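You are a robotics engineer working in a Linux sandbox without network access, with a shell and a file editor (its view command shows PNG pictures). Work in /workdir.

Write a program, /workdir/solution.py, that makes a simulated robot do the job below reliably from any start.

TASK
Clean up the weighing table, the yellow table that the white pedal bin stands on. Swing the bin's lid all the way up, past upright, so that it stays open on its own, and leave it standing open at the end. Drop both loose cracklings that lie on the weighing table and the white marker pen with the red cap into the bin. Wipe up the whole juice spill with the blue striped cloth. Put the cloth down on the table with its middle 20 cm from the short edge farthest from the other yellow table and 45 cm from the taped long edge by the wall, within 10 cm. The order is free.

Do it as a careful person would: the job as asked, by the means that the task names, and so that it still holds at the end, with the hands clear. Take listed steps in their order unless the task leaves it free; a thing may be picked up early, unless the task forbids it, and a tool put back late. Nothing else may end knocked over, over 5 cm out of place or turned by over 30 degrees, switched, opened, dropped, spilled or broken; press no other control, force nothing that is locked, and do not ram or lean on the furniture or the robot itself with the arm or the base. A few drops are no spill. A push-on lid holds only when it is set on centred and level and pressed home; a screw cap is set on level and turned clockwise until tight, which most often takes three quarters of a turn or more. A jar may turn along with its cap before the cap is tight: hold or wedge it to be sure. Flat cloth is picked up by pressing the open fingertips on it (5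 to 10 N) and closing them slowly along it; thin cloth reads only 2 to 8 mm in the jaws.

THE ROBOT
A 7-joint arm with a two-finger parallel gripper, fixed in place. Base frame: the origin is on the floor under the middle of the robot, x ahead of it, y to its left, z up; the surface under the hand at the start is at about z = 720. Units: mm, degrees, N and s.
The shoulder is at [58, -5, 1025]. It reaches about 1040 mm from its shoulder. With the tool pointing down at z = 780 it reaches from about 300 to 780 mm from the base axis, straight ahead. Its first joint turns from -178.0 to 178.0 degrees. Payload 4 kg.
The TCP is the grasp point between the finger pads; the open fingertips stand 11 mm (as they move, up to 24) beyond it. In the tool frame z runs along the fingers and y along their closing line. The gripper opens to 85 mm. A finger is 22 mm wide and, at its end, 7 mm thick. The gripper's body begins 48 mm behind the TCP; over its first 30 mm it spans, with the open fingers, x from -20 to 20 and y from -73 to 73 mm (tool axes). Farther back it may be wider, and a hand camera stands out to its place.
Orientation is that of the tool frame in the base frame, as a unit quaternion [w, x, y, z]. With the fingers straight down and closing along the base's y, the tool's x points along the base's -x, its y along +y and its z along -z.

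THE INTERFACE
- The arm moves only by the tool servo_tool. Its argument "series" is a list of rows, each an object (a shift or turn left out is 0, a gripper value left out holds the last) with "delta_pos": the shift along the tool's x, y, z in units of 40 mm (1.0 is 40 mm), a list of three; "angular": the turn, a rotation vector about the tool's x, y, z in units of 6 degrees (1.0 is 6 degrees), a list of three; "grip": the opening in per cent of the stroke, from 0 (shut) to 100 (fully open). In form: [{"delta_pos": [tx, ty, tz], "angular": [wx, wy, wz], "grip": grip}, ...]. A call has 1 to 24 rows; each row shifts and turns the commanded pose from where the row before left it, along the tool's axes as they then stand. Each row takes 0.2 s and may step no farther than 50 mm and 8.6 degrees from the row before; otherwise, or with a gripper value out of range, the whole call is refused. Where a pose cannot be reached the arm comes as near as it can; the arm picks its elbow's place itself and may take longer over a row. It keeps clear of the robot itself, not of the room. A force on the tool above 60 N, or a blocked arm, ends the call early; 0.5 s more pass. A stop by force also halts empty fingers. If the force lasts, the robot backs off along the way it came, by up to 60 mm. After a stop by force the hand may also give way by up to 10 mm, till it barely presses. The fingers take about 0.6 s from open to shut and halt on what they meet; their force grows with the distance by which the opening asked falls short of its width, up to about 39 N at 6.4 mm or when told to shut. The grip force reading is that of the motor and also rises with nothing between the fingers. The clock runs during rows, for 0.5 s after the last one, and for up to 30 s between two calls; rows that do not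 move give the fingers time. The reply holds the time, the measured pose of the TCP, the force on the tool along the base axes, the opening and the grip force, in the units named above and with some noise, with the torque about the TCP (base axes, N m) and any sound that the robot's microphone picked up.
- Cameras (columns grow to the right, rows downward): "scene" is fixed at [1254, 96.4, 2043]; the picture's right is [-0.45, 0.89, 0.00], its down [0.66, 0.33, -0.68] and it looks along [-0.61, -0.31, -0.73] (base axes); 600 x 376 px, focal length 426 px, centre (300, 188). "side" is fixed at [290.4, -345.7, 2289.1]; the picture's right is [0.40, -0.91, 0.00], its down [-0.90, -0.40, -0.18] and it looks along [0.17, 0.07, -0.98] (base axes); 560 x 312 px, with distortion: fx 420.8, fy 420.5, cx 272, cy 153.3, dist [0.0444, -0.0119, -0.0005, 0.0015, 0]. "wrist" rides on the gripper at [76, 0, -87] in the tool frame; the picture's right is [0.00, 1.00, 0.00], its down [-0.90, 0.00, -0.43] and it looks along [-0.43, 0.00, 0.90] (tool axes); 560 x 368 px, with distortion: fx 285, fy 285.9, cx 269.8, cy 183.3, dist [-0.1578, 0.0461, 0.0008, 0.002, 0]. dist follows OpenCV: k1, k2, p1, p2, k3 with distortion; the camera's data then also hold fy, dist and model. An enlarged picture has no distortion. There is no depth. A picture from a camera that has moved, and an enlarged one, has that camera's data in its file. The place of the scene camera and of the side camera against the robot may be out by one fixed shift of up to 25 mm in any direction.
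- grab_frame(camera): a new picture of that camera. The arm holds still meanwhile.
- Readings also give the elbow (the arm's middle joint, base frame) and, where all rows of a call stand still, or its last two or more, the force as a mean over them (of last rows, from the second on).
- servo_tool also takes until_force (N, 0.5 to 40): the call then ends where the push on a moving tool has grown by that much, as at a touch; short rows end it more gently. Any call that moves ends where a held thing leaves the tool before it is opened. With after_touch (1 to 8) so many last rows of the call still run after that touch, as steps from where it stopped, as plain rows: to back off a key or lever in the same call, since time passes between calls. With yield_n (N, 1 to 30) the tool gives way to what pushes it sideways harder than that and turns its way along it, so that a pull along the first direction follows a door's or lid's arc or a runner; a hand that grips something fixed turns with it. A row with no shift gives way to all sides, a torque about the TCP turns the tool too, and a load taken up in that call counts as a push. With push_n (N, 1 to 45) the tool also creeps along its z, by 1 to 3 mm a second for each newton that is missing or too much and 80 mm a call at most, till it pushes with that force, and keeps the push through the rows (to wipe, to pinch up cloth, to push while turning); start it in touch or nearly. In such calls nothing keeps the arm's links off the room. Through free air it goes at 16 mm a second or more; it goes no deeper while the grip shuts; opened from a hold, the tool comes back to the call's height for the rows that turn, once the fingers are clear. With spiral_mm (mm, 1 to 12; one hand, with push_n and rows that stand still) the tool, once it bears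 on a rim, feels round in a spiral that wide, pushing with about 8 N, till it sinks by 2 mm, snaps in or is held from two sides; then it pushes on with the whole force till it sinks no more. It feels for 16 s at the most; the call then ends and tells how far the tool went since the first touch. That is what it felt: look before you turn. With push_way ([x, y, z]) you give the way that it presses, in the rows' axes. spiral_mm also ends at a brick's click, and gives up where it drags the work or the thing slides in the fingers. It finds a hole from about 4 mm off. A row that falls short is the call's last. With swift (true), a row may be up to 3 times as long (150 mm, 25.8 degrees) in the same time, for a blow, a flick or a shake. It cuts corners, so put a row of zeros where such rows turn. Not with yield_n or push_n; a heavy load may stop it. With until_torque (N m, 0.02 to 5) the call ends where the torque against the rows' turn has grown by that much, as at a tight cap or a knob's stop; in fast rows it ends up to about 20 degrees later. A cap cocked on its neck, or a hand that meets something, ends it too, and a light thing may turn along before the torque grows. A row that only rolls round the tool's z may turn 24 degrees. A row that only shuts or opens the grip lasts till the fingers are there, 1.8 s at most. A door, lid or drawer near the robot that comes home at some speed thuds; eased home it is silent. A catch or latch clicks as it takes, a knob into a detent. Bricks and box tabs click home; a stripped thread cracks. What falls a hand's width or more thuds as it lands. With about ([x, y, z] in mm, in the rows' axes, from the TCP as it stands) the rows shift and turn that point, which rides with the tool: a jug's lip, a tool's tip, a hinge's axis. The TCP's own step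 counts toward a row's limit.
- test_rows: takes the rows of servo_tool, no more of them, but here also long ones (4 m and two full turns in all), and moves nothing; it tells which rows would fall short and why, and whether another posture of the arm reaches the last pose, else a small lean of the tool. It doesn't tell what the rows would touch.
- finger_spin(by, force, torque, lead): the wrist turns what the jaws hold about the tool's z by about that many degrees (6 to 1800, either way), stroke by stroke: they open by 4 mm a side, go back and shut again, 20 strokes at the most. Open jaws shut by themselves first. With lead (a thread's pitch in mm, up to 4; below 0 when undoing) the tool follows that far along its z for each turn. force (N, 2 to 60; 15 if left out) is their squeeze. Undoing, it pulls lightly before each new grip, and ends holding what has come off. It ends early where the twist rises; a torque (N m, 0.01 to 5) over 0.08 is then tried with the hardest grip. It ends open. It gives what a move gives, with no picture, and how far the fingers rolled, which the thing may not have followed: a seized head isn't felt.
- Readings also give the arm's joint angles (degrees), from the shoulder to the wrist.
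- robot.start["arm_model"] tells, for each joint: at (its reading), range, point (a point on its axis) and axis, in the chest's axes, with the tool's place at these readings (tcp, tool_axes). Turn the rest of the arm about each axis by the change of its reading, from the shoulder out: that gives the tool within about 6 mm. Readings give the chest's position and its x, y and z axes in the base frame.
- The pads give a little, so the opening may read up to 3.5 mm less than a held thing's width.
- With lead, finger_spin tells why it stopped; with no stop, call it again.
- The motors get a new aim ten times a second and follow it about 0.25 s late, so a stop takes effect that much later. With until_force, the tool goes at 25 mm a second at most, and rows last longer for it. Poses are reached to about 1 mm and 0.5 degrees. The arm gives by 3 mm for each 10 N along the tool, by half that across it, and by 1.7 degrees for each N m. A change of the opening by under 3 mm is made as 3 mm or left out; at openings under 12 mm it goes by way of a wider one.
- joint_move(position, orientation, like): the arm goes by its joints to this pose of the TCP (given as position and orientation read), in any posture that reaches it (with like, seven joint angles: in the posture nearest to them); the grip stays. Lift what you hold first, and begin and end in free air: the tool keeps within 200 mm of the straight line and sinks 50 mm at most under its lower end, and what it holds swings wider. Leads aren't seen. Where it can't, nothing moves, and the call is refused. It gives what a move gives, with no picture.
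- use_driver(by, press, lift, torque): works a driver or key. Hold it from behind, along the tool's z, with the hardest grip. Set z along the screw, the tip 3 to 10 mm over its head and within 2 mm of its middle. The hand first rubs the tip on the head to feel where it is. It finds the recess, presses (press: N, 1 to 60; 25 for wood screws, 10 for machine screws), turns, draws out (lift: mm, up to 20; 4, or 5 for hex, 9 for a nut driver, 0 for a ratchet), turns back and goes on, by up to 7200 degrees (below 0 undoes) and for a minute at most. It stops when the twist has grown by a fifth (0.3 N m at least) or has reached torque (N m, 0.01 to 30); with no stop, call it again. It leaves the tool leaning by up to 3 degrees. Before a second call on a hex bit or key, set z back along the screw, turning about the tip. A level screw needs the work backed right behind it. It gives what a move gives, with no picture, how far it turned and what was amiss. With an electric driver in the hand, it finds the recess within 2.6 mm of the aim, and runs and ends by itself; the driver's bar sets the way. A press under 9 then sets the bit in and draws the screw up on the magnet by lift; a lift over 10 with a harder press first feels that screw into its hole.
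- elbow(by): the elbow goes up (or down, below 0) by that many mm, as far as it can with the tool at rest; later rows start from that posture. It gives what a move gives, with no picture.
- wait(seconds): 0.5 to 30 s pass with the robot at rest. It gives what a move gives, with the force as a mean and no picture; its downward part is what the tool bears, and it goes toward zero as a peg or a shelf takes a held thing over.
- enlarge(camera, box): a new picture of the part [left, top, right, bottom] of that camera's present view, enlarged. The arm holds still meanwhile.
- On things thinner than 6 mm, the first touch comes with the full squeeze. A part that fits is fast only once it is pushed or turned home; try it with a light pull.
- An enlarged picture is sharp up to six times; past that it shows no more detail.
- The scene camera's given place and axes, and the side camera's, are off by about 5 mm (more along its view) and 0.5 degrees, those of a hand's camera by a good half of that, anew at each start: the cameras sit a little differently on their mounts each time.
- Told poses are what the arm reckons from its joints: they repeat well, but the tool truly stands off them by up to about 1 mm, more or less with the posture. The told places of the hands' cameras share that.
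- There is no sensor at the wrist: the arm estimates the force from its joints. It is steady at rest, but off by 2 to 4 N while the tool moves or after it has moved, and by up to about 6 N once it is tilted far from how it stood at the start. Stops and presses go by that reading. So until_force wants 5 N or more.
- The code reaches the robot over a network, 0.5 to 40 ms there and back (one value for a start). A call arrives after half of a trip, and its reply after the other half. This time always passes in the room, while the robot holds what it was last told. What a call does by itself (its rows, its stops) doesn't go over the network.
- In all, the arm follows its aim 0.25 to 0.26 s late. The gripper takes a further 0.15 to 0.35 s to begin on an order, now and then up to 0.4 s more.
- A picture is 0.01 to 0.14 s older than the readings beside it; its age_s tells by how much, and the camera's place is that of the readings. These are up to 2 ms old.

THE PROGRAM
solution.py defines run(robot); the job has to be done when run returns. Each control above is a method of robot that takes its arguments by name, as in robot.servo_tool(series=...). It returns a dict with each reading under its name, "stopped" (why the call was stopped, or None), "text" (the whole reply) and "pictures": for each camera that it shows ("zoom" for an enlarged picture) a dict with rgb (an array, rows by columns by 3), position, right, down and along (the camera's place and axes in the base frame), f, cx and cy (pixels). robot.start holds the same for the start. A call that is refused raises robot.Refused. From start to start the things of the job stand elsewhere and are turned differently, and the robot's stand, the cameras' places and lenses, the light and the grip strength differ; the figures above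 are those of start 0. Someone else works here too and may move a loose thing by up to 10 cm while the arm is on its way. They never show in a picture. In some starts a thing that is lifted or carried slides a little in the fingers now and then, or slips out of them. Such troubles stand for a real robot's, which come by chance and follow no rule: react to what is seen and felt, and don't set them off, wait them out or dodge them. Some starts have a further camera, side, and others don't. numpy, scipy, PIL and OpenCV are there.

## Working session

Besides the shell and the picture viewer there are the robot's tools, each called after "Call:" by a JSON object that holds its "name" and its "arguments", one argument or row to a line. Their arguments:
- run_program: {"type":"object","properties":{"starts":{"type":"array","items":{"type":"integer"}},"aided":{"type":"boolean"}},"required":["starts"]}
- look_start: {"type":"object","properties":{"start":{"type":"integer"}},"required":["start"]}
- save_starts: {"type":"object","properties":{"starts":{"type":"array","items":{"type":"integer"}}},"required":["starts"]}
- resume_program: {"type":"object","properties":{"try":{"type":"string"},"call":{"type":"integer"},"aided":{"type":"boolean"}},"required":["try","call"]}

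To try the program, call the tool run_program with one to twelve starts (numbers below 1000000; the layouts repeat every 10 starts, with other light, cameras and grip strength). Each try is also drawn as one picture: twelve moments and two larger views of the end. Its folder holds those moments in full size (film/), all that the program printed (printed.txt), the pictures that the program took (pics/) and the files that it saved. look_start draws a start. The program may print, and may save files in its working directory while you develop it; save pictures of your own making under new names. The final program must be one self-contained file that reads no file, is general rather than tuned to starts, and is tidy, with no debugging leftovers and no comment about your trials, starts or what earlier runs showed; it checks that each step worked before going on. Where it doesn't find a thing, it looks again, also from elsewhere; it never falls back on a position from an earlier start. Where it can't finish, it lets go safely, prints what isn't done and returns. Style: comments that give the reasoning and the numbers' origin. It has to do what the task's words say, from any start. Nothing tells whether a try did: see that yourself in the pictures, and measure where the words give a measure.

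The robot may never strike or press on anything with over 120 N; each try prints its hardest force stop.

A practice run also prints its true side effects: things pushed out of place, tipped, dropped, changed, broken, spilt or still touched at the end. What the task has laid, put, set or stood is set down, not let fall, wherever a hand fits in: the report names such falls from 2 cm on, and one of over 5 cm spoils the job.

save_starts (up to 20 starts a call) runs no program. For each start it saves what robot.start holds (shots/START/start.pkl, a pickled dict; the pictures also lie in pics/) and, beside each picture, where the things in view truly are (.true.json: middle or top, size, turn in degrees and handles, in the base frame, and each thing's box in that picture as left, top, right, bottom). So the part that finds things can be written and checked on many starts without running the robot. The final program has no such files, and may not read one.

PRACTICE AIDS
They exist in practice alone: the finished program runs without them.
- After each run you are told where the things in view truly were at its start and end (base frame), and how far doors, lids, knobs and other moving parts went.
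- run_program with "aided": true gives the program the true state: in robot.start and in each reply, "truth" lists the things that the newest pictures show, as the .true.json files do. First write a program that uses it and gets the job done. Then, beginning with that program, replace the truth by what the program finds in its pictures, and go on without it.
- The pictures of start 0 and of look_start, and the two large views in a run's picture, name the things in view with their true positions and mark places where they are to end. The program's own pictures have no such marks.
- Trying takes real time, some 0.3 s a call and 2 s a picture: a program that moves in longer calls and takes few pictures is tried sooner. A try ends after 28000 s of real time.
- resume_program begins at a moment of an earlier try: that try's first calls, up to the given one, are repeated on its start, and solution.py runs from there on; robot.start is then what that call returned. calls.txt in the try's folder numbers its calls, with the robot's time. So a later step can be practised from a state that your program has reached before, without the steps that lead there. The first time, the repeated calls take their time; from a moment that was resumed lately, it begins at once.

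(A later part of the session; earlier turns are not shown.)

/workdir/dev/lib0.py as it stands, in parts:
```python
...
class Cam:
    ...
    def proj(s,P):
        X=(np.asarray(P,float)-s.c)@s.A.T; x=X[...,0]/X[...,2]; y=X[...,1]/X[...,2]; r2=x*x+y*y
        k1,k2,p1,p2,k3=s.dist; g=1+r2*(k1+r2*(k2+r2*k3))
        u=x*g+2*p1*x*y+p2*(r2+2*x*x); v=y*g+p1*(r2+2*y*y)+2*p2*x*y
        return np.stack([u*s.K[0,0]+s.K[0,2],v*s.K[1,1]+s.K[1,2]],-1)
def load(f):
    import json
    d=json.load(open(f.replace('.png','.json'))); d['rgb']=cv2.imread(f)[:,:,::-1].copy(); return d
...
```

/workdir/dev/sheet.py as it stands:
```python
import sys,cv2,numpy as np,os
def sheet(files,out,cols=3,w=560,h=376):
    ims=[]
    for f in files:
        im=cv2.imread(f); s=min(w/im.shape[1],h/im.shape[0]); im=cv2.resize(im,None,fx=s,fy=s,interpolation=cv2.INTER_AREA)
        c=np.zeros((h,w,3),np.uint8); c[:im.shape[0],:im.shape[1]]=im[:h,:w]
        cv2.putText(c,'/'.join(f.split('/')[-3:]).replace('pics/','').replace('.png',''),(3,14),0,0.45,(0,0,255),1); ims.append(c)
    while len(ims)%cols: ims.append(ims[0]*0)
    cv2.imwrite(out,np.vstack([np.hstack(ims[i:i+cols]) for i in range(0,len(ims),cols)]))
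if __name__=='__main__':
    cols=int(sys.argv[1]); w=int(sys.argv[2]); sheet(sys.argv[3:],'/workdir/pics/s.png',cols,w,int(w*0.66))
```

Call:
{"name": "run_program", "arguments": {
  "starts": [20,21,22,23,24,25,26,27,28,29],
  "aided": true
}}

```text
start 20: the program ran to its end; ended at 28 s after 23 calls; force stops 0; side effects: bin lid was not taken as far as it goes; picture: runs/009_start20/film.png
truly, at the start (base frame, mm): pedal bin lid middle [599.0, -469.0, 1083.0], turned to -0.0 degrees (shut 0.0, open 94.0); pork crackling middle [391.0, 116.0, 727.0], turned -168.0 degrees; pedal bin middle [600.0, -470.0, 892.0], turned -135.0 degrees; pork crackling middle [374.0, 5.0, 726.0], turned -81.0 degrees; marker pen middle [440.0, 170.0, 729.0], turned -180.0 degrees; dish cloth middle [699.0, -49.0, 721.0], its own corners [[875.0, -185.0, 721.0], [835.0, 116.0, 721.0], [533.0, 81.0, 721.0], [573.0, -219.0, 721.0]], 100% lying open; weighing table top [730.0, -300.0, 720.0], turned 90.0 degrees
truly, at the end (base frame, mm): pedal bin lid middle [599.0, -469.0, 1083.0], turned to -0.0 degrees (shut 0.0, open 94.0); pork crackling middle [391.0, 116.0, 727.0], turned -168.0 degrees; pedal bin middle [600.0, -470.0, 892.0], turned -135.0 degrees; pork crackling middle [374.0, 5.0, 726.0], turned -81.0 degrees; marker pen middle [440.0, 170.0, 729.0], turned -180.0 degrees; dish cloth middle [699.0, -49.0, 721.0], its own corners [[875.0, -185.0, 721.0], [835.0, 116.0, 721.0], [533.0, 81.0, 721.0], [573.0, -219.0, 721.0]], 100% lying open; weighing table top [730.0, -300.0, 720.0], turned 90.0 degrees; flat pouch middle [481.0, -235.0, 722.0]
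truly, parts that move: pedal bin lid turns from 0 (shut) to 94 (open) degrees: -0 at the start, -0 to -0 on the way, -0 at the end; pedal turns from 0 (shut) to 6 (open) degrees: -0 at the start, -0 to -0 on the way, -0 at the end

start 21: the program ran to its end; ended at 31 s after 23 calls; force stops 0; side effects: bin lid was not taken as far as it goes; picture: runs/009_start21/film.png
truly, at the start (base frame, mm): pedal bin lid middle [549.0, -519.0, 1083.0], turned to -0.0 degrees (shut 0.0, open 94.0); pork crackling middle [335.0, 42.0, 727.0], turned 73.0 degrees; pedal bin middle [550.0, -520.0, 892.0], turned -135.0 degrees; pork crackling middle [335.0, -190.0, 726.0], turned -45.0 degrees; marker pen middle [390.0, 120.0, 729.0], turned -180.0 degrees; dish cloth middle [649.0, -99.0, 721.0], its own corners [[825.0, -235.0, 721.0], [785.0, 66.0, 721.0], [483.0, 31.0, 721.0], [523.0, -269.0, 721.0]], 100% lying open; weighing table top [680.0, -350.0, 720.0], turned 90.0 degrees
truly, at the end (base frame, mm): pedal bin lid middle [549.0, -519.0, 1083.0], turned to -0.0 degrees (shut 0.0, open 94.0); pork crackling middle [335.0, 42.0, 727.0], turned 73.0 degrees; pedal bin middle [550.0, -520.0, 892.0], turned -135.0 degrees; pork crackling middle [335.0, -190.0, 726.0], turned -45.0 degrees; marker pen middle [390.0, 120.0, 729.0], turned -180.0 degrees; dish cloth middle [649.0, -99.0, 721.0], its own corners [[825.0, -235.0, 721.0], [785.0, 66.0, 721.0], [483.0, 31.0, 721.0], [523.0, -269.0, 721.0]], 100% lying open; weighing table top [680.0, -350.0, 720.0], turned 90.0 degrees; flat pouch middle [431.0, -285.0, 722.0]
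truly, parts that move: pedal bin lid turns from 0 (shut) to 94 (open) degrees: -0 at the start, -0 to -0 on the way, -0 at the end; pedal turns from 0 (shut) to 6 (open) degrees: -0 at the start, -0 to -0 on the way, -0 at the end

start 22: the program ran to its end; ended at 30 s after 23 calls; force stops 0; side effects: bin lid was not taken as far as it goes; picture: runs/009_start22/film.png
truly, at the start (base frame, mm): pedal bin lid middle [549.0, -469.0, 1083.0], turned to -0.0 degrees (shut 0.0, open 94.0); pork crackling middle [306.0, 132.0, 727.0], turned 3.0 degrees; pedal bin middle [550.0, -470.0, 892.0], turned -135.0 degrees; pork crackling middle [390.0, -109.0, 726.0], turned -170.0 degrees; marker pen middle [390.0, 170.0, 729.0], turned -180.0 degrees; dish cloth middle [649.0, -49.0, 721.0], its own corners [[825.0, -185.0, 721.0], [785.0, 116.0, 721.0], [483.0, 81.0, 721.0], [523.0, -219.0, 721.0]], 100% lying open; weighing table top [680.0, -300.0, 720.0], turned 90.0 degrees
truly, at the end (base frame, mm): pedal bin lid middle [549.0, -469.0, 1083.0], turned to -0.0 degrees (shut 0.0, open 94.0); pork crackling middle [306.0, 132.0, 727.0], turned 3.0 degrees; pedal bin middle [550.0, -470.0, 892.0], turned -135.0 degrees; pork crackling middle [390.0, -109.0, 726.0], turned -170.0 degrees; marker pen middle [390.0, 170.0, 729.0], turned -180.0 degrees; dish cloth middle [649.0, -49.0, 721.0], its own corners [[825.0, -185.0, 721.0], [785.0, 116.0, 721.0], [483.0, 81.0, 721.0], [523.0, -219.0, 721.0]], 100% lying open; weighing table top [680.0, -300.0, 720.0], turned 90.0 degrees; flat pouch middle [431.0, -235.0, 722.0]
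truly, parts that move: pedal bin lid turns from 0 (shut) to 94 (open) degrees: -0 at the start, -0 to -0 on the way, -0 at the end; pedal turns from 0 (shut) to 6 (open) degrees: -0 at the start, -0 to -0 on the way, -0 at the end

start 23: the program ran to its end; ended at 31 s after 23 calls; force stops 0; side effects: bin lid was not taken as far as it goes; picture: runs/009_start23/film.png
truly, at the start (base frame, mm): pedal bin lid middle [21.0, -685.0, 1083.0], turned to -0.0 degrees (shut 0.0, open 94.0); pork crackling middle [346.0, -46.0, 727.0], turned -20.0 degrees; pedal bin middle [21.0, -686.0, 892.0], turned -180.0 degrees; pork crackling middle [150.0, -229.0, 726.0], turned 61.0 degrees; marker pen middle [361.0, -120.0, 729.0], turned 135.0 degrees; dish cloth middle [389.0, -458.0, 721.0], its own corners [[417.0, -678.0, 721.0], [602.0, -438.0, 721.0], [364.0, -249.0, 721.0], [180.0, -489.0, 721.0]], 100% lying open; weighing table top [233.0, -658.0, 720.0], turned 45.0 degrees
truly, at the end (base frame, mm): pedal bin lid middle [21.0, -685.0, 1083.0], turned to -0.0 degrees (shut 0.0, open 94.0); pork crackling middle [346.0, -46.0, 727.0], turned -20.0 degrees; pedal bin middle [21.0, -686.0, 892.0], turned -180.0 degrees; pork crackling middle [150.0, -229.0, 726.0], turned 61.0 degrees; marker pen middle [361.0, -120.0, 729.0], turned 135.0 degrees; dish cloth middle [389.0, -458.0, 721.0], its own corners [[417.0, -678.0, 721.0], [602.0, -438.0, 721.0], [364.0, -249.0, 721.0], [180.0, -489.0, 721.0]], 100% lying open; weighing table top [233.0, -658.0, 720.0], turned 45.0 degrees; flat pouch middle [103.0, -435.0, 722.0]
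truly, parts that move: pedal bin lid turns from 0 (shut) to 94 (open) degrees: -0 at the start, -0 to -0 on the way, -0 at the end; pedal turns from 0 (shut) to 6 (open) degrees: -0 at the start, -0 to -0 on the way, -0 at the end

start 24: the program ran to its end; ended at 31 s after 23 calls; force stops 0; side effects: bin lid was not taken as far as it goes; picture: runs/009_start24/film.png
truly, at the start (base frame, mm): pedal bin lid middle [549.0, -469.0, 1083.0], turned to -0.0 degrees (shut 0.0, open 94.0); pork crackling middle [377.0, 231.0, 727.0], turned -80.0 degrees; pedal bin middle [550.0, -470.0, 892.0], turned -135.0 degrees; pork crackling middle [306.0, -204.0, 726.0], turned 89.0 degrees; marker pen middle [390.0, 170.0, 729.0], turned -180.0 degrees; dish cloth middle [649.0, -49.0, 721.0], its own corners [[825.0, -185.0, 721.0], [785.0, 116.0, 721.0], [483.0, 81.0, 721.0], [523.0, -219.0, 721.0]], 100% lying open; weighing table top [680.0, -300.0, 720.0], turned 90.0 degrees
truly, at the end (base frame, mm): pedal bin lid middle [549.0, -469.0, 1083.0], turned to -0.0 degrees (shut 0.0, open 94.0); pork crackling middle [377.0, 231.0, 727.0], turned -80.0 degrees; pedal bin middle [550.0, -470.0, 892.0], turned -135.0 degrees; pork crackling middle [306.0, -204.0, 726.0], turned 89.0 degrees; marker pen middle [390.0, 170.0, 729.0], turned -180.0 degrees; dish cloth middle [649.0, -49.0, 721.0], its own corners [[825.0, -185.0, 721.0], [785.0, 116.0, 721.0], [483.0, 81.0, 721.0], [523.0, -219.0, 721.0]], 100% lying open; weighing table top [680.0, -300.0, 720.0], turned 90.0 degrees; flat pouch middle [431.0, -235.0, 722.0]
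truly, parts that move: pedal bin lid turns from 0 (shut) to 94 (open) degrees: -0 at the start, -0 to -0 on the way, -0 at the end; pedal turns from 0 (shut) to 6 (open) degrees: -0 at the start, -0 to -0 on the way, -0 at the end

start 25: the program ran to its end; ended at 31 s after 23 calls; force stops 0; side effects: bin lid was not taken as far as it goes; picture: runs/009_start25/film.png
truly, at the start (base frame, mm): pedal bin lid middle [499.0, -469.0, 1083.0], turned to -0.0 degrees (shut 0.0, open 94.0); pork crackling middle [304.0, 79.0, 727.0], turned 3.0 degrees; pedal bin middle [500.0, -470.0, 892.0], turned -135.0 degrees; pork crackling middle [276.0, -207.0, 726.0], turned -88.0 degrees; marker pen middle [340.0, 170.0, 729.0], turned -180.0 degrees; dish cloth middle [599.0, -49.0, 721.0], its own corners [[775.0, -185.0, 721.0], [735.0, 116.0, 721.0], [433.0, 81.0, 721.0], [473.0, -219.0, 721.0]], 100% lying open; weighing table top [630.0, -300.0, 720.0], turned 90.0 degrees
truly, at the end (base frame, mm): pedal bin lid middle [499.0, -469.0, 1083.0], turned to -0.0 degrees (shut 0.0, open 94.0); pork crackling middle [304.0, 79.0, 727.0], turned 3.0 degrees; pedal bin middle [500.0, -470.0, 892.0], turned -135.0 degrees; pork crackling middle [276.0, -207.0, 726.0], turned -88.0 degrees; marker pen middle [340.0, 170.0, 729.0], turned -180.0 degrees; dish cloth middle [599.0, -49.0, 721.0], its own corners [[775.0, -185.0, 721.0], [735.0, 116.0, 721.0], [433.0, 81.0, 721.0], [473.0, -219.0, 721.0]], 100% lying open; weighing table top [630.0, -300.0, 720.0], turned 90.0 degrees; flat pouch middle [381.0, -235.0, 722.0]
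truly, parts that move: pedal bin lid turns from 0 (shut) to 94 (open) degrees: -0 at the start, -0 to -0 on the way, -0 at the end; pedal turns from 0 (shut) to 6 (open) degrees: -0 at the start, -0 to -0 on the way, -0 at the end

start 26: the program ran to its end; ended at 30 s after 23 calls; force stops 0; side effects: bin lid was not taken as far as it goes; picture: runs/009_start26/film.png
truly, at the start (base frame, mm): pedal bin lid middle [21.0, -685.0, 1083.0], turned to -0.0 degrees (shut 0.0, open 94.0); pork crackling middle [316.0, -232.0, 727.0], turned -167.0 degrees; pedal bin middle [21.0, -686.0, 892.0], turned -180.0 degrees; pork crackling middle [140.0, -211.0, 726.0], turned -53.0 degrees; marker pen middle [361.0, -120.0, 729.0], turned 135.0 degrees; dish cloth middle [389.0, -458.0, 721.0], its own corners [[417.0, -678.0, 721.0], [602.0, -438.0, 721.0], [364.0, -249.0, 721.0], [180.0, -489.0, 721.0]], 100% lying open; weighing table top [233.0, -658.0, 720.0], turned 45.0 degrees
truly, at the end (base frame, mm): pedal bin lid middle [21.0, -685.0, 1083.0], turned to -0.0 degrees (shut 0.0, open 94.0); pork crackling middle [316.0, -232.0, 727.0], turned -167.0 degrees; pedal bin middle [21.0, -686.0, 892.0], turned -180.0 degrees; pork crackling middle [140.0, -211.0, 726.0], turned -53.0 degrees; marker pen middle [361.0, -120.0, 729.0], turned 135.0 degrees; dish cloth middle [389.0, -458.0, 721.0], its own corners [[417.0, -678.0, 721.0], [602.0, -438.0, 721.0], [364.0, -249.0, 721.0], [180.0, -489.0, 721.0]], 100% lying open; weighing table top [233.0, -658.0, 720.0], turned 45.0 degrees; flat pouch middle [103.0, -435.0, 722.0]
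truly, parts that move: pedal bin lid turns from 0 (shut) to 94 (open) degrees: -0 at the start, -0 to -0 on the way, -0 at the end; pedal turns from 0 (shut) to 6 (open) degrees: -0 at the start, -0 to -0 on the way, -0 at the end

start 27: the program ran to its end; ended at 31 s after 23 calls; force stops 0; side effects: bin lid was not taken as far as it goes; picture: runs/009_start27/film.png
truly, at the start (base frame, mm): pedal bin lid middle [499.0, -469.0, 1083.0], turned to -0.0 degrees (shut 0.0, open 94.0); pork crackling middle [353.0, 233.0, 727.0], turned -46.0 degrees; pedal bin middle [500.0, -470.0, 892.0], turned -135.0 degrees; pork crackling middle [275.0, -283.0, 726.0], turned -110.0 degrees; marker pen middle [340.0, 170.0, 729.0], turned -180.0 degrees; dish cloth middle [599.0, -49.0, 721.0], its own corners [[775.0, -185.0, 721.0], [735.0, 116.0, 721.0], [433.0, 81.0, 721.0], [473.0, -219.0, 721.0]], 100% lying open; weighing table top [630.0, -300.0, 720.0], turned 90.0 degrees
truly, at the end (base frame, mm): pedal bin lid middle [499.0, -469.0, 1083.0], turned to -0.0 degrees (shut 0.0, open 94.0); pork crackling middle [353.0, 233.0, 727.0], turned -46.0 degrees; pedal bin middle [500.0, -470.0, 892.0], turned -135.0 degrees; pork crackling middle [275.0, -283.0, 726.0], turned -110.0 degrees; marker pen middle [340.0, 170.0, 729.0], turned -180.0 degrees; dish cloth middle [599.0, -49.0, 721.0], its own corners [[775.0, -185.0, 721.0], [735.0, 116.0, 721.0], [433.0, 81.0, 721.0], [473.0, -219.0, 721.0]], 100% lying open; weighing table top [630.0, -300.0, 720.0], turned 90.0 degrees; flat pouch middle [381.0, -235.0, 722.0]
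truly, parts that move: pedal bin lid turns from 0 (shut) to 94 (open) degrees: -0 at the start, -0 to -0 on the way, -0 at the end; pedal turns from 0 (shut) to 6 (open) degrees: -0 at the start, -0 to -0 on the way, -0 at the end

start 28: the program ran to its end; ended at 27 s after 23 calls; force stops 0; side effects: bin lid was not taken as far as it goes; picture: runs/009_start28/film.png
truly, at the start (base frame, mm): pedal bin lid middle [549.0, -469.0, 1083.0], turned to -0.0 degrees (shut 0.0, open 94.0); pork crackling middle [470.0, 224.0, 727.0], turned -79.0 degrees; pedal bin middle [550.0, -470.0, 892.0], turned -135.0 degrees; pork crackling middle [416.0, 81.0, 726.0], turned -70.0 degrees; marker pen middle [390.0, 170.0, 729.0], turned -180.0 degrees; dish cloth middle [649.0, -49.0, 721.0], its own corners [[825.0, -185.0, 721.0], [785.0, 116.0, 721.0], [483.0, 81.0, 721.0], [523.0, -219.0, 721.0]], 100% lying open; weighing table top [680.0, -300.0, 720.0], turned 90.0 degrees
truly, at the end (base frame, mm): pedal bin lid middle [549.0, -469.0, 1083.0], turned to -0.0 degrees (shut 0.0, open 94.0); pork crackling middle [470.0, 224.0, 727.0], turned -79.0 degrees; pedal bin middle [550.0, -470.0, 892.0], turned -135.0 degrees; pork crackling middle [416.0, 81.0, 726.0], turned -70.0 degrees; marker pen middle [390.0, 170.0, 729.0], turned -180.0 degrees; dish cloth middle [649.0, -49.0, 721.0], its own corners [[825.0, -185.0, 721.0], [785.0, 116.0, 721.0], [483.0, 81.0, 721.0], [523.0, -219.0, 721.0]], 100% lying open; weighing table top [680.0, -300.0, 720.0], turned 90.0 degrees; flat pouch middle [431.0, -235.0, 722.0]
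truly, parts that move: pedal bin lid turns from 0 (shut) to 94 (open) degrees: -0 at the start, -0 to -0 on the way, -0 at the end; pedal turns from 0 (shut) to 6 (open) degrees: -0 at the start, -0 to -0 on the way, -0 at the end

start 29: the program ran to its end; ended at 28 s after 23 calls; force stops 0; side effects: bin lid was not taken as far as it goes; picture: runs/009_start29/film.png
truly, at the start (base frame, mm): pedal bin lid middle [499.0, -469.0, 1083.0], turned to -0.0 degrees (shut 0.0, open 94.0); pork crackling middle [285.0, -117.0, 727.0], turned 162.0 degrees; pedal bin middle [500.0, -470.0, 892.0], turned -135.0 degrees; pork crackling middle [275.0, -186.0, 726.0], turned 142.0 degrees; marker pen middle [340.0, 170.0, 729.0], turned -180.0 degrees; dish cloth middle [599.0, -49.0, 721.0], its own corners [[775.0, -185.0, 721.0], [735.0, 116.0, 721.0], [433.0, 81.0, 721.0], [473.0, -219.0, 721.0]], 100% lying open; weighing table top [630.0, -300.0, 720.0], turned 90.0 degrees
truly, at the end (base frame, mm): pedal bin lid middle [499.0, -469.0, 1083.0], turned to -0.0 degrees (shut 0.0, open 94.0); pork crackling middle [285.0, -117.0, 727.0], turned 162.0 degrees; pedal bin middle [500.0, -470.0, 892.0], turned -135.0 degrees; pork crackling middle [275.0, -186.0, 726.0], turned 142.0 degrees; marker pen middle [340.0, 170.0, 729.0], turned -180.0 degrees; dish cloth middle [599.0, -49.0, 721.0], its own corners [[775.0, -185.0, 721.0], [735.0, 116.0, 721.0], [433.0, 81.0, 721.0], [473.0, -219.0, 721.0]], 100% lying open; weighing table top [630.0, -300.0, 720.0], turned 90.0 degrees; flat pouch middle [381.0, -235.0, 722.0]
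truly, parts that move: pedal bin lid turns from 0 (shut) to 94 (open) degrees: -0 at the start, -0 to -0 on the way, -0 at the end; pedal turns from 0 (shut) to 6 (open) degrees: -0 at the start, -0 to -0 on the way, -0 at the end
```

```bash
cd /workdir; ls runs/009_start20; cat > dev/t2.py <<'E'
from lib0 import *
def top(cam,c,half,res=1.,z=720):
    g=np.arange(-half,half,res); X,Y=np.meshgrid(c[0]+g,c[1]+g); P=np.stack([X,Y,X*0+z],-1)
    uv=cam.proj(P).astype(np.float32); return cv2.remap(cam.rgb,uv[...,0],uv[...,1],cv2.INTER_LINEAR)
rows=[]
for s in range(20,30):
    D=pickle.load(open(f'runs/009_start{s}/data.pkl','rb')); r=[]
    cr={tuple(t['centre']) for v in D['views'] for t in v[2] if t['name']=='pork crackling'}
    for c in sorted(cr):
        v=min([v for v in D['views'] if v[0]=='pork crackling'],key=lambda v:np.linalg.norm(v[3]-c))
        for vv in (D['views'][0],v):
            im=top(Cam(vv[1]),c,40,0.42,727); cv2.circle(im,(95,95),1,(0,0,255),-1); r.append(im)
    rows.append(np.hstack(r))
cv2.imwrite('pics/s.png',np.hstack([np.vstack(rows[:5]),np.vstack(rows[5:])])[:,:,::-1])
E
python3 dev/t2.py; cp pics/s.png pics/s1.png; python3 dev/sheet.py 4 400 $(ls runs/009_start20/pics/*wrist.png | sed -n 2,9p) $(ls runs/009_start26/pics/*wrist.png | sed -n 2,9p)
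```

```text
calls.txt
data.pkl
film
film.png
pics
printed.txt
solution.py
```

View /workdir/pics/s1.png

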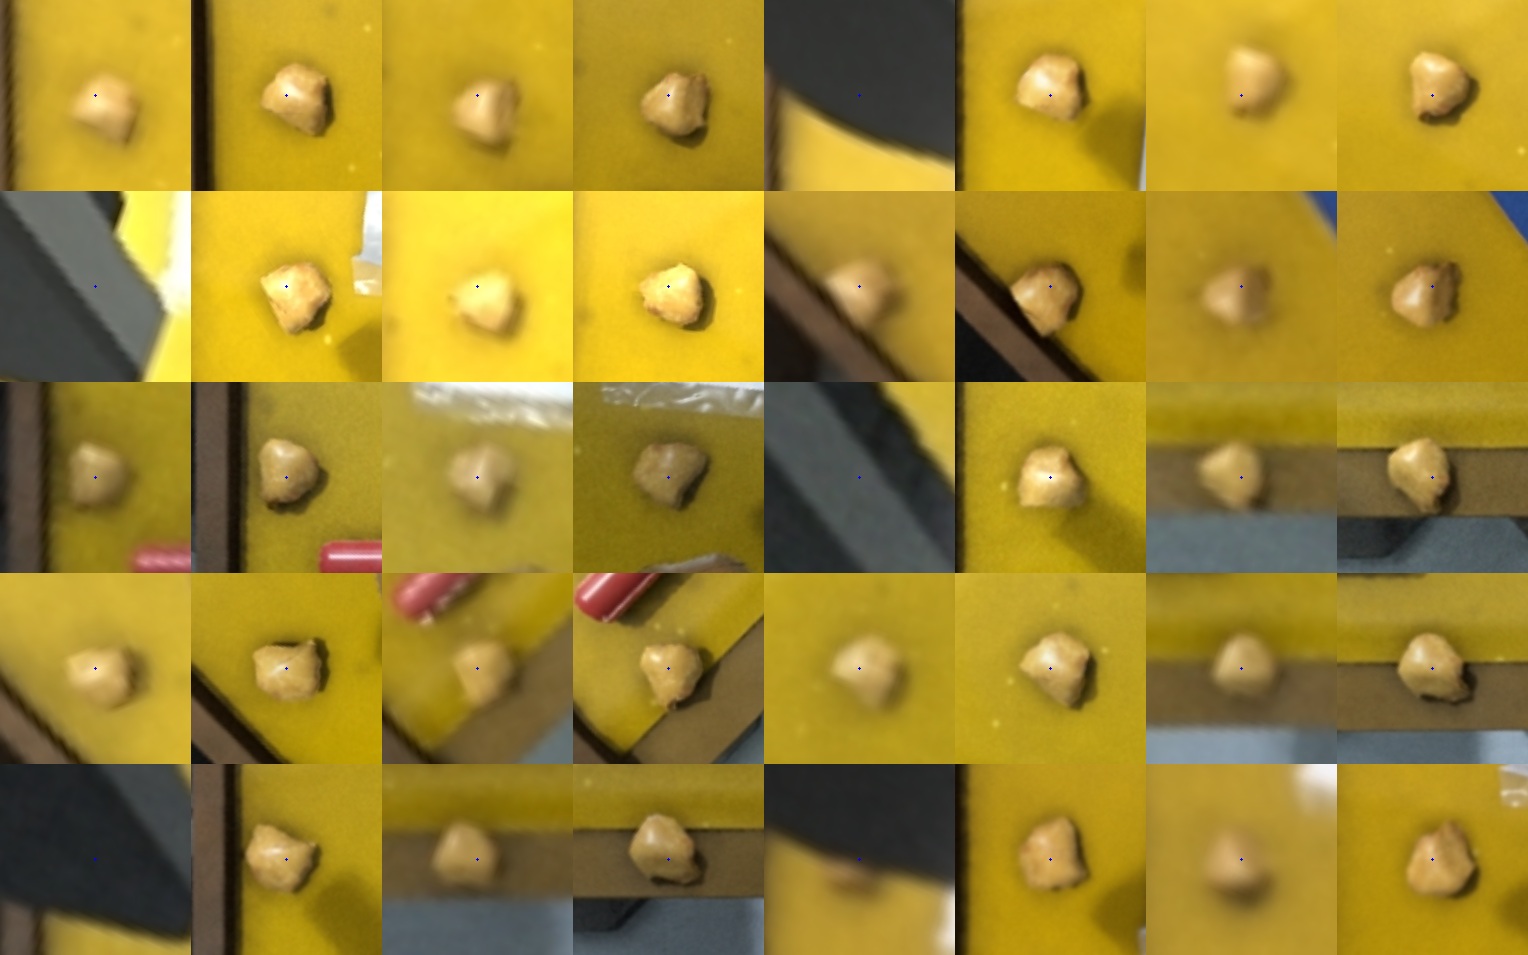

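View /workdir/pics/s.png

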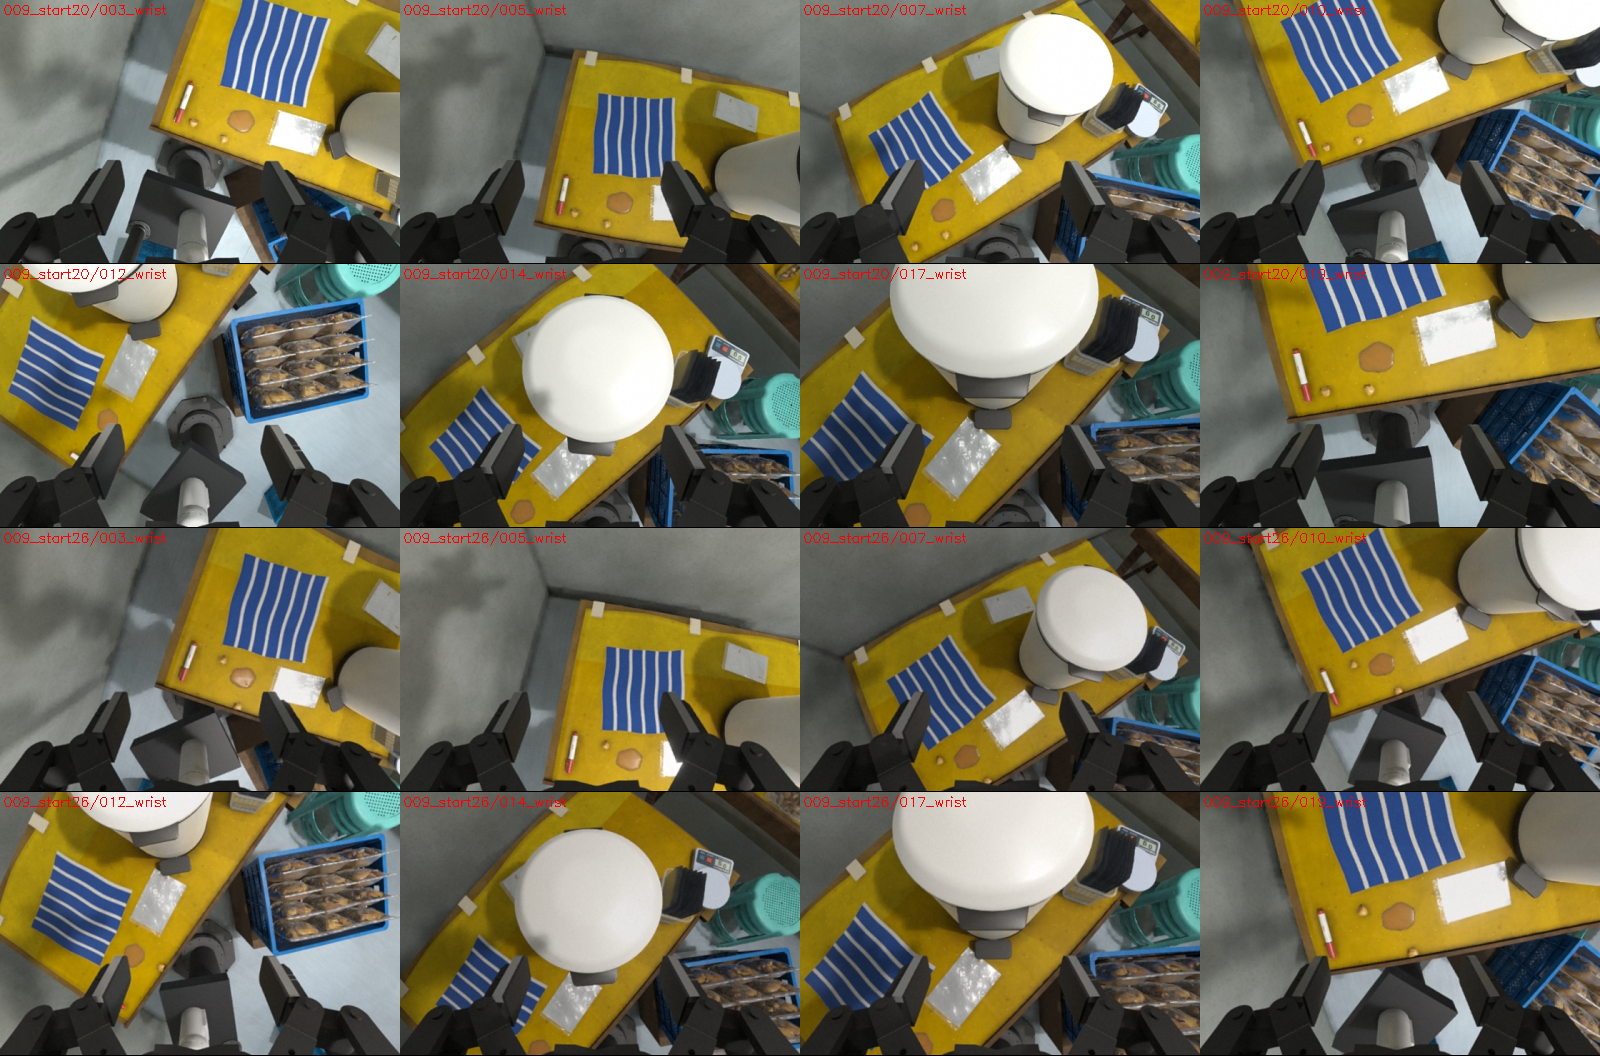

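```bash
cd /workdir; cat > dev/data.py <<'E'
import pickle,numpy as np
def frame(things):
    """table frame -> base, with the table frame = base frame of layout 0"""
    t=[t for t in things if t['name']=='weighing table'][0]; a=np.radians(t['yaw']-90)
    R=np.array([[np.cos(a),-np.sin(a)],[np.sin(a),np.cos(a)]])
    return lambda x,y,z=720: np.r_[R@(np.array([x,y])-[730,-300])+t['top'][:2],z]
E
cat > dev/t3.py <<'E'
from lib0 import *
from data import *
def col(cam,P,r=5):
    g=np.arange(-r,r+1.); X,Y=np.meshgrid(P[0]+g,P[1]+g); uv=cam.proj(np.stack([X,Y,X*0+P[2]],-1)).astype(np.float32)
    c=np.median(cv2.remap(cam.rgb,uv[...,0],uv[...,1],cv2.INTER_LINEAR).reshape(-1,3),0)
    h=cv2.cvtColor((c/255).astype(np.float32)[None,None],cv2.COLOR_RGB2HSV)[0,0]
    return '%3d/%.2f/%3d'%(h[0],h[1],h[2]*255)
print('hue/sat/val:  crack  yellow  spill  margin rim  flap pouch tape  red  cloth')
for s in range(20,30):
    D=pickle.load(open(f'runs/009_start{s}/data.pkl','rb')); F=frame(D['start']['truth'])
    cr=sorted({tuple(t['centre']) for v in D['views'] for t in v[2] if t['name']=='pork crackling'})
    for k in (0,7):
        cam=Cam(D['views'][k][1])
        print(s,k,*[col(cam,P,r) for P,r in [(cr[1],6),(F(500,100),8),(F(452,-29),15),(F(600,238),3),(F(327,0,730),2),(F(460,-150),3),(F(480,-235),20),(F(395,170,735),2),(F(650,0),30)]],col(Cam(D['views'][1][1]),F(985,185),4),sep='  ')
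E
python3 dev/t3.py
```

```text
hue/sat/val:  crack  yellow  spill  margin rim  flap pouch tape  red  cloth
20  0   40/0.53/236   47/0.88/208   34/0.61/206   38/0.60/130   32/0.39/112    0/0.00/255    0/0.00/254    5/0.48/239  219/0.66/163   47/0.17/175
20  7   39/0.56/204   48/0.97/176   34/0.68/173   39/0.62/ 99   33/0.42/ 92   59/0.01/244   59/0.01/245    2/0.54/178  218/0.67/141   47/0.17/175
21  0   56/0.49/255   50/0.83/255   39/0.46/255   38/0.58/165   32/0.40/141    0/0.00/255    0/0.00/255   14/0.47/240  219/0.65/209   49/0.15/237
21  7   59/0.49/255   51/0.91/255   35/0.62/255   38/0.58/166   30/0.40/150    0/0.00/255    0/0.00/255    3/0.27/251  219/0.65/210   49/0.15/237
22  0   40/0.43/204   49/0.84/170   34/0.45/171   40/0.53/106   28/0.30/ 91  164/0.02/254  187/0.03/254  356/0.48/162  220/0.71/156   80/0.05/181
22  7   41/0.50/202   51/0.93/161   35/0.61/157   39/0.54/ 98   31/0.33/ 87  179/0.03/253  179/0.02/254  357/0.53/151  220/0.71/154   80/0.05/181
23  0   41/0.60/200   48/0.84/190   33/0.35/217   39/0.59/116   35/0.39/105  149/0.01/255  179/0.02/255    3/0.39/223  218/0.67/151   55/0.13/195
23  7   51/0.18/ 39   49/0.93/178   35/0.63/174   40/0.58/106   31/0.40/ 99  203/0.05/250  198/0.05/250    2/0.38/216  219/0.68/142   55/0.13/195
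24  0   39/0.57/157   49/0.86/161   33/0.47/166   39/0.56/ 96   33/0.39/ 88  216/0.02/242  212/0.05/238  359/0.54/145  220/0.70/134   59/0.09/147
24  7   39/0.57/176   49/0.94/162   34/0.63/156   38/0.58/ 98   28/0.34/ 93  210/0.01/239  216/0.02/240  359/0.52/159  220/0.71/136   59/0.09/147
25  0   41/0.65/214   46/0.85/216   31/0.41/236   38/0.58/136   28/0.28/122   41/0.24/246    0/0.00/255    6/0.56/154  219/0.65/170   45/0.18/225
25  7   39/0.63/219   48/0.94/222   33/0.65/220   39/0.47/134   29/0.40/131   59/0.11/254    0/0.00/255   52/0.11/ 71  219/0.65/178   45/0.18/225
26  0   37/0.61/169   45/0.86/176   29/0.41/196   37/0.62/109   31/0.43/ 98   29/0.02/240   19/0.01/239    3/0.65/146  220/0.65/131   39/0.19/187
26  7   36/0.63/157   46/0.94/176   33/0.65/171   36/0.61/108   29/0.42/ 98   19/0.01/236    0/0.01/236    9/0.66/146  220/0.65/130   39/0.19/187
27  0   41/0.56/178   49/0.84/187   34/0.38/203   40/0.56/113   33/0.36/100   59/0.00/253    0/0.00/255    0/0.51/172  219/0.68/155   59/0.09/179
27  7   41/0.59/170   50/0.94/175   35/0.63/167   41/0.56/108   33/0.38/ 95  202/0.03/253  202/0.03/254    3/0.44/131  219/0.69/146   59/0.09/179
28  0   40/0.52/180   49/0.85/180   33/0.42/194   41/0.57/112   31/0.32/ 99   70/0.03/232  200/0.01/234    0/0.42/189  219/0.69/153   59/0.09/187
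28  7   41/0.56/204   50/0.93/189   35/0.62/185   39/0.56/121   32/0.34/108   80/0.01/241  179/0.01/242    1/0.54/181  219/0.69/161   59/0.09/187
29  0   37/0.52/189   46/0.87/168   29/0.43/183   37/0.60/101   29/0.45/ 80   22/0.03/240  240/0.02/246    2/0.43/182  220/0.67/132   44/0.15/193
29  7   38/0.51/217   47/0.95/179   32/0.65/176   38/0.59/108   29/0.41/ 95    0/0.00/255    0/0.00/255    1/0.45/201  220/0.67/142   44/0.15/193
```

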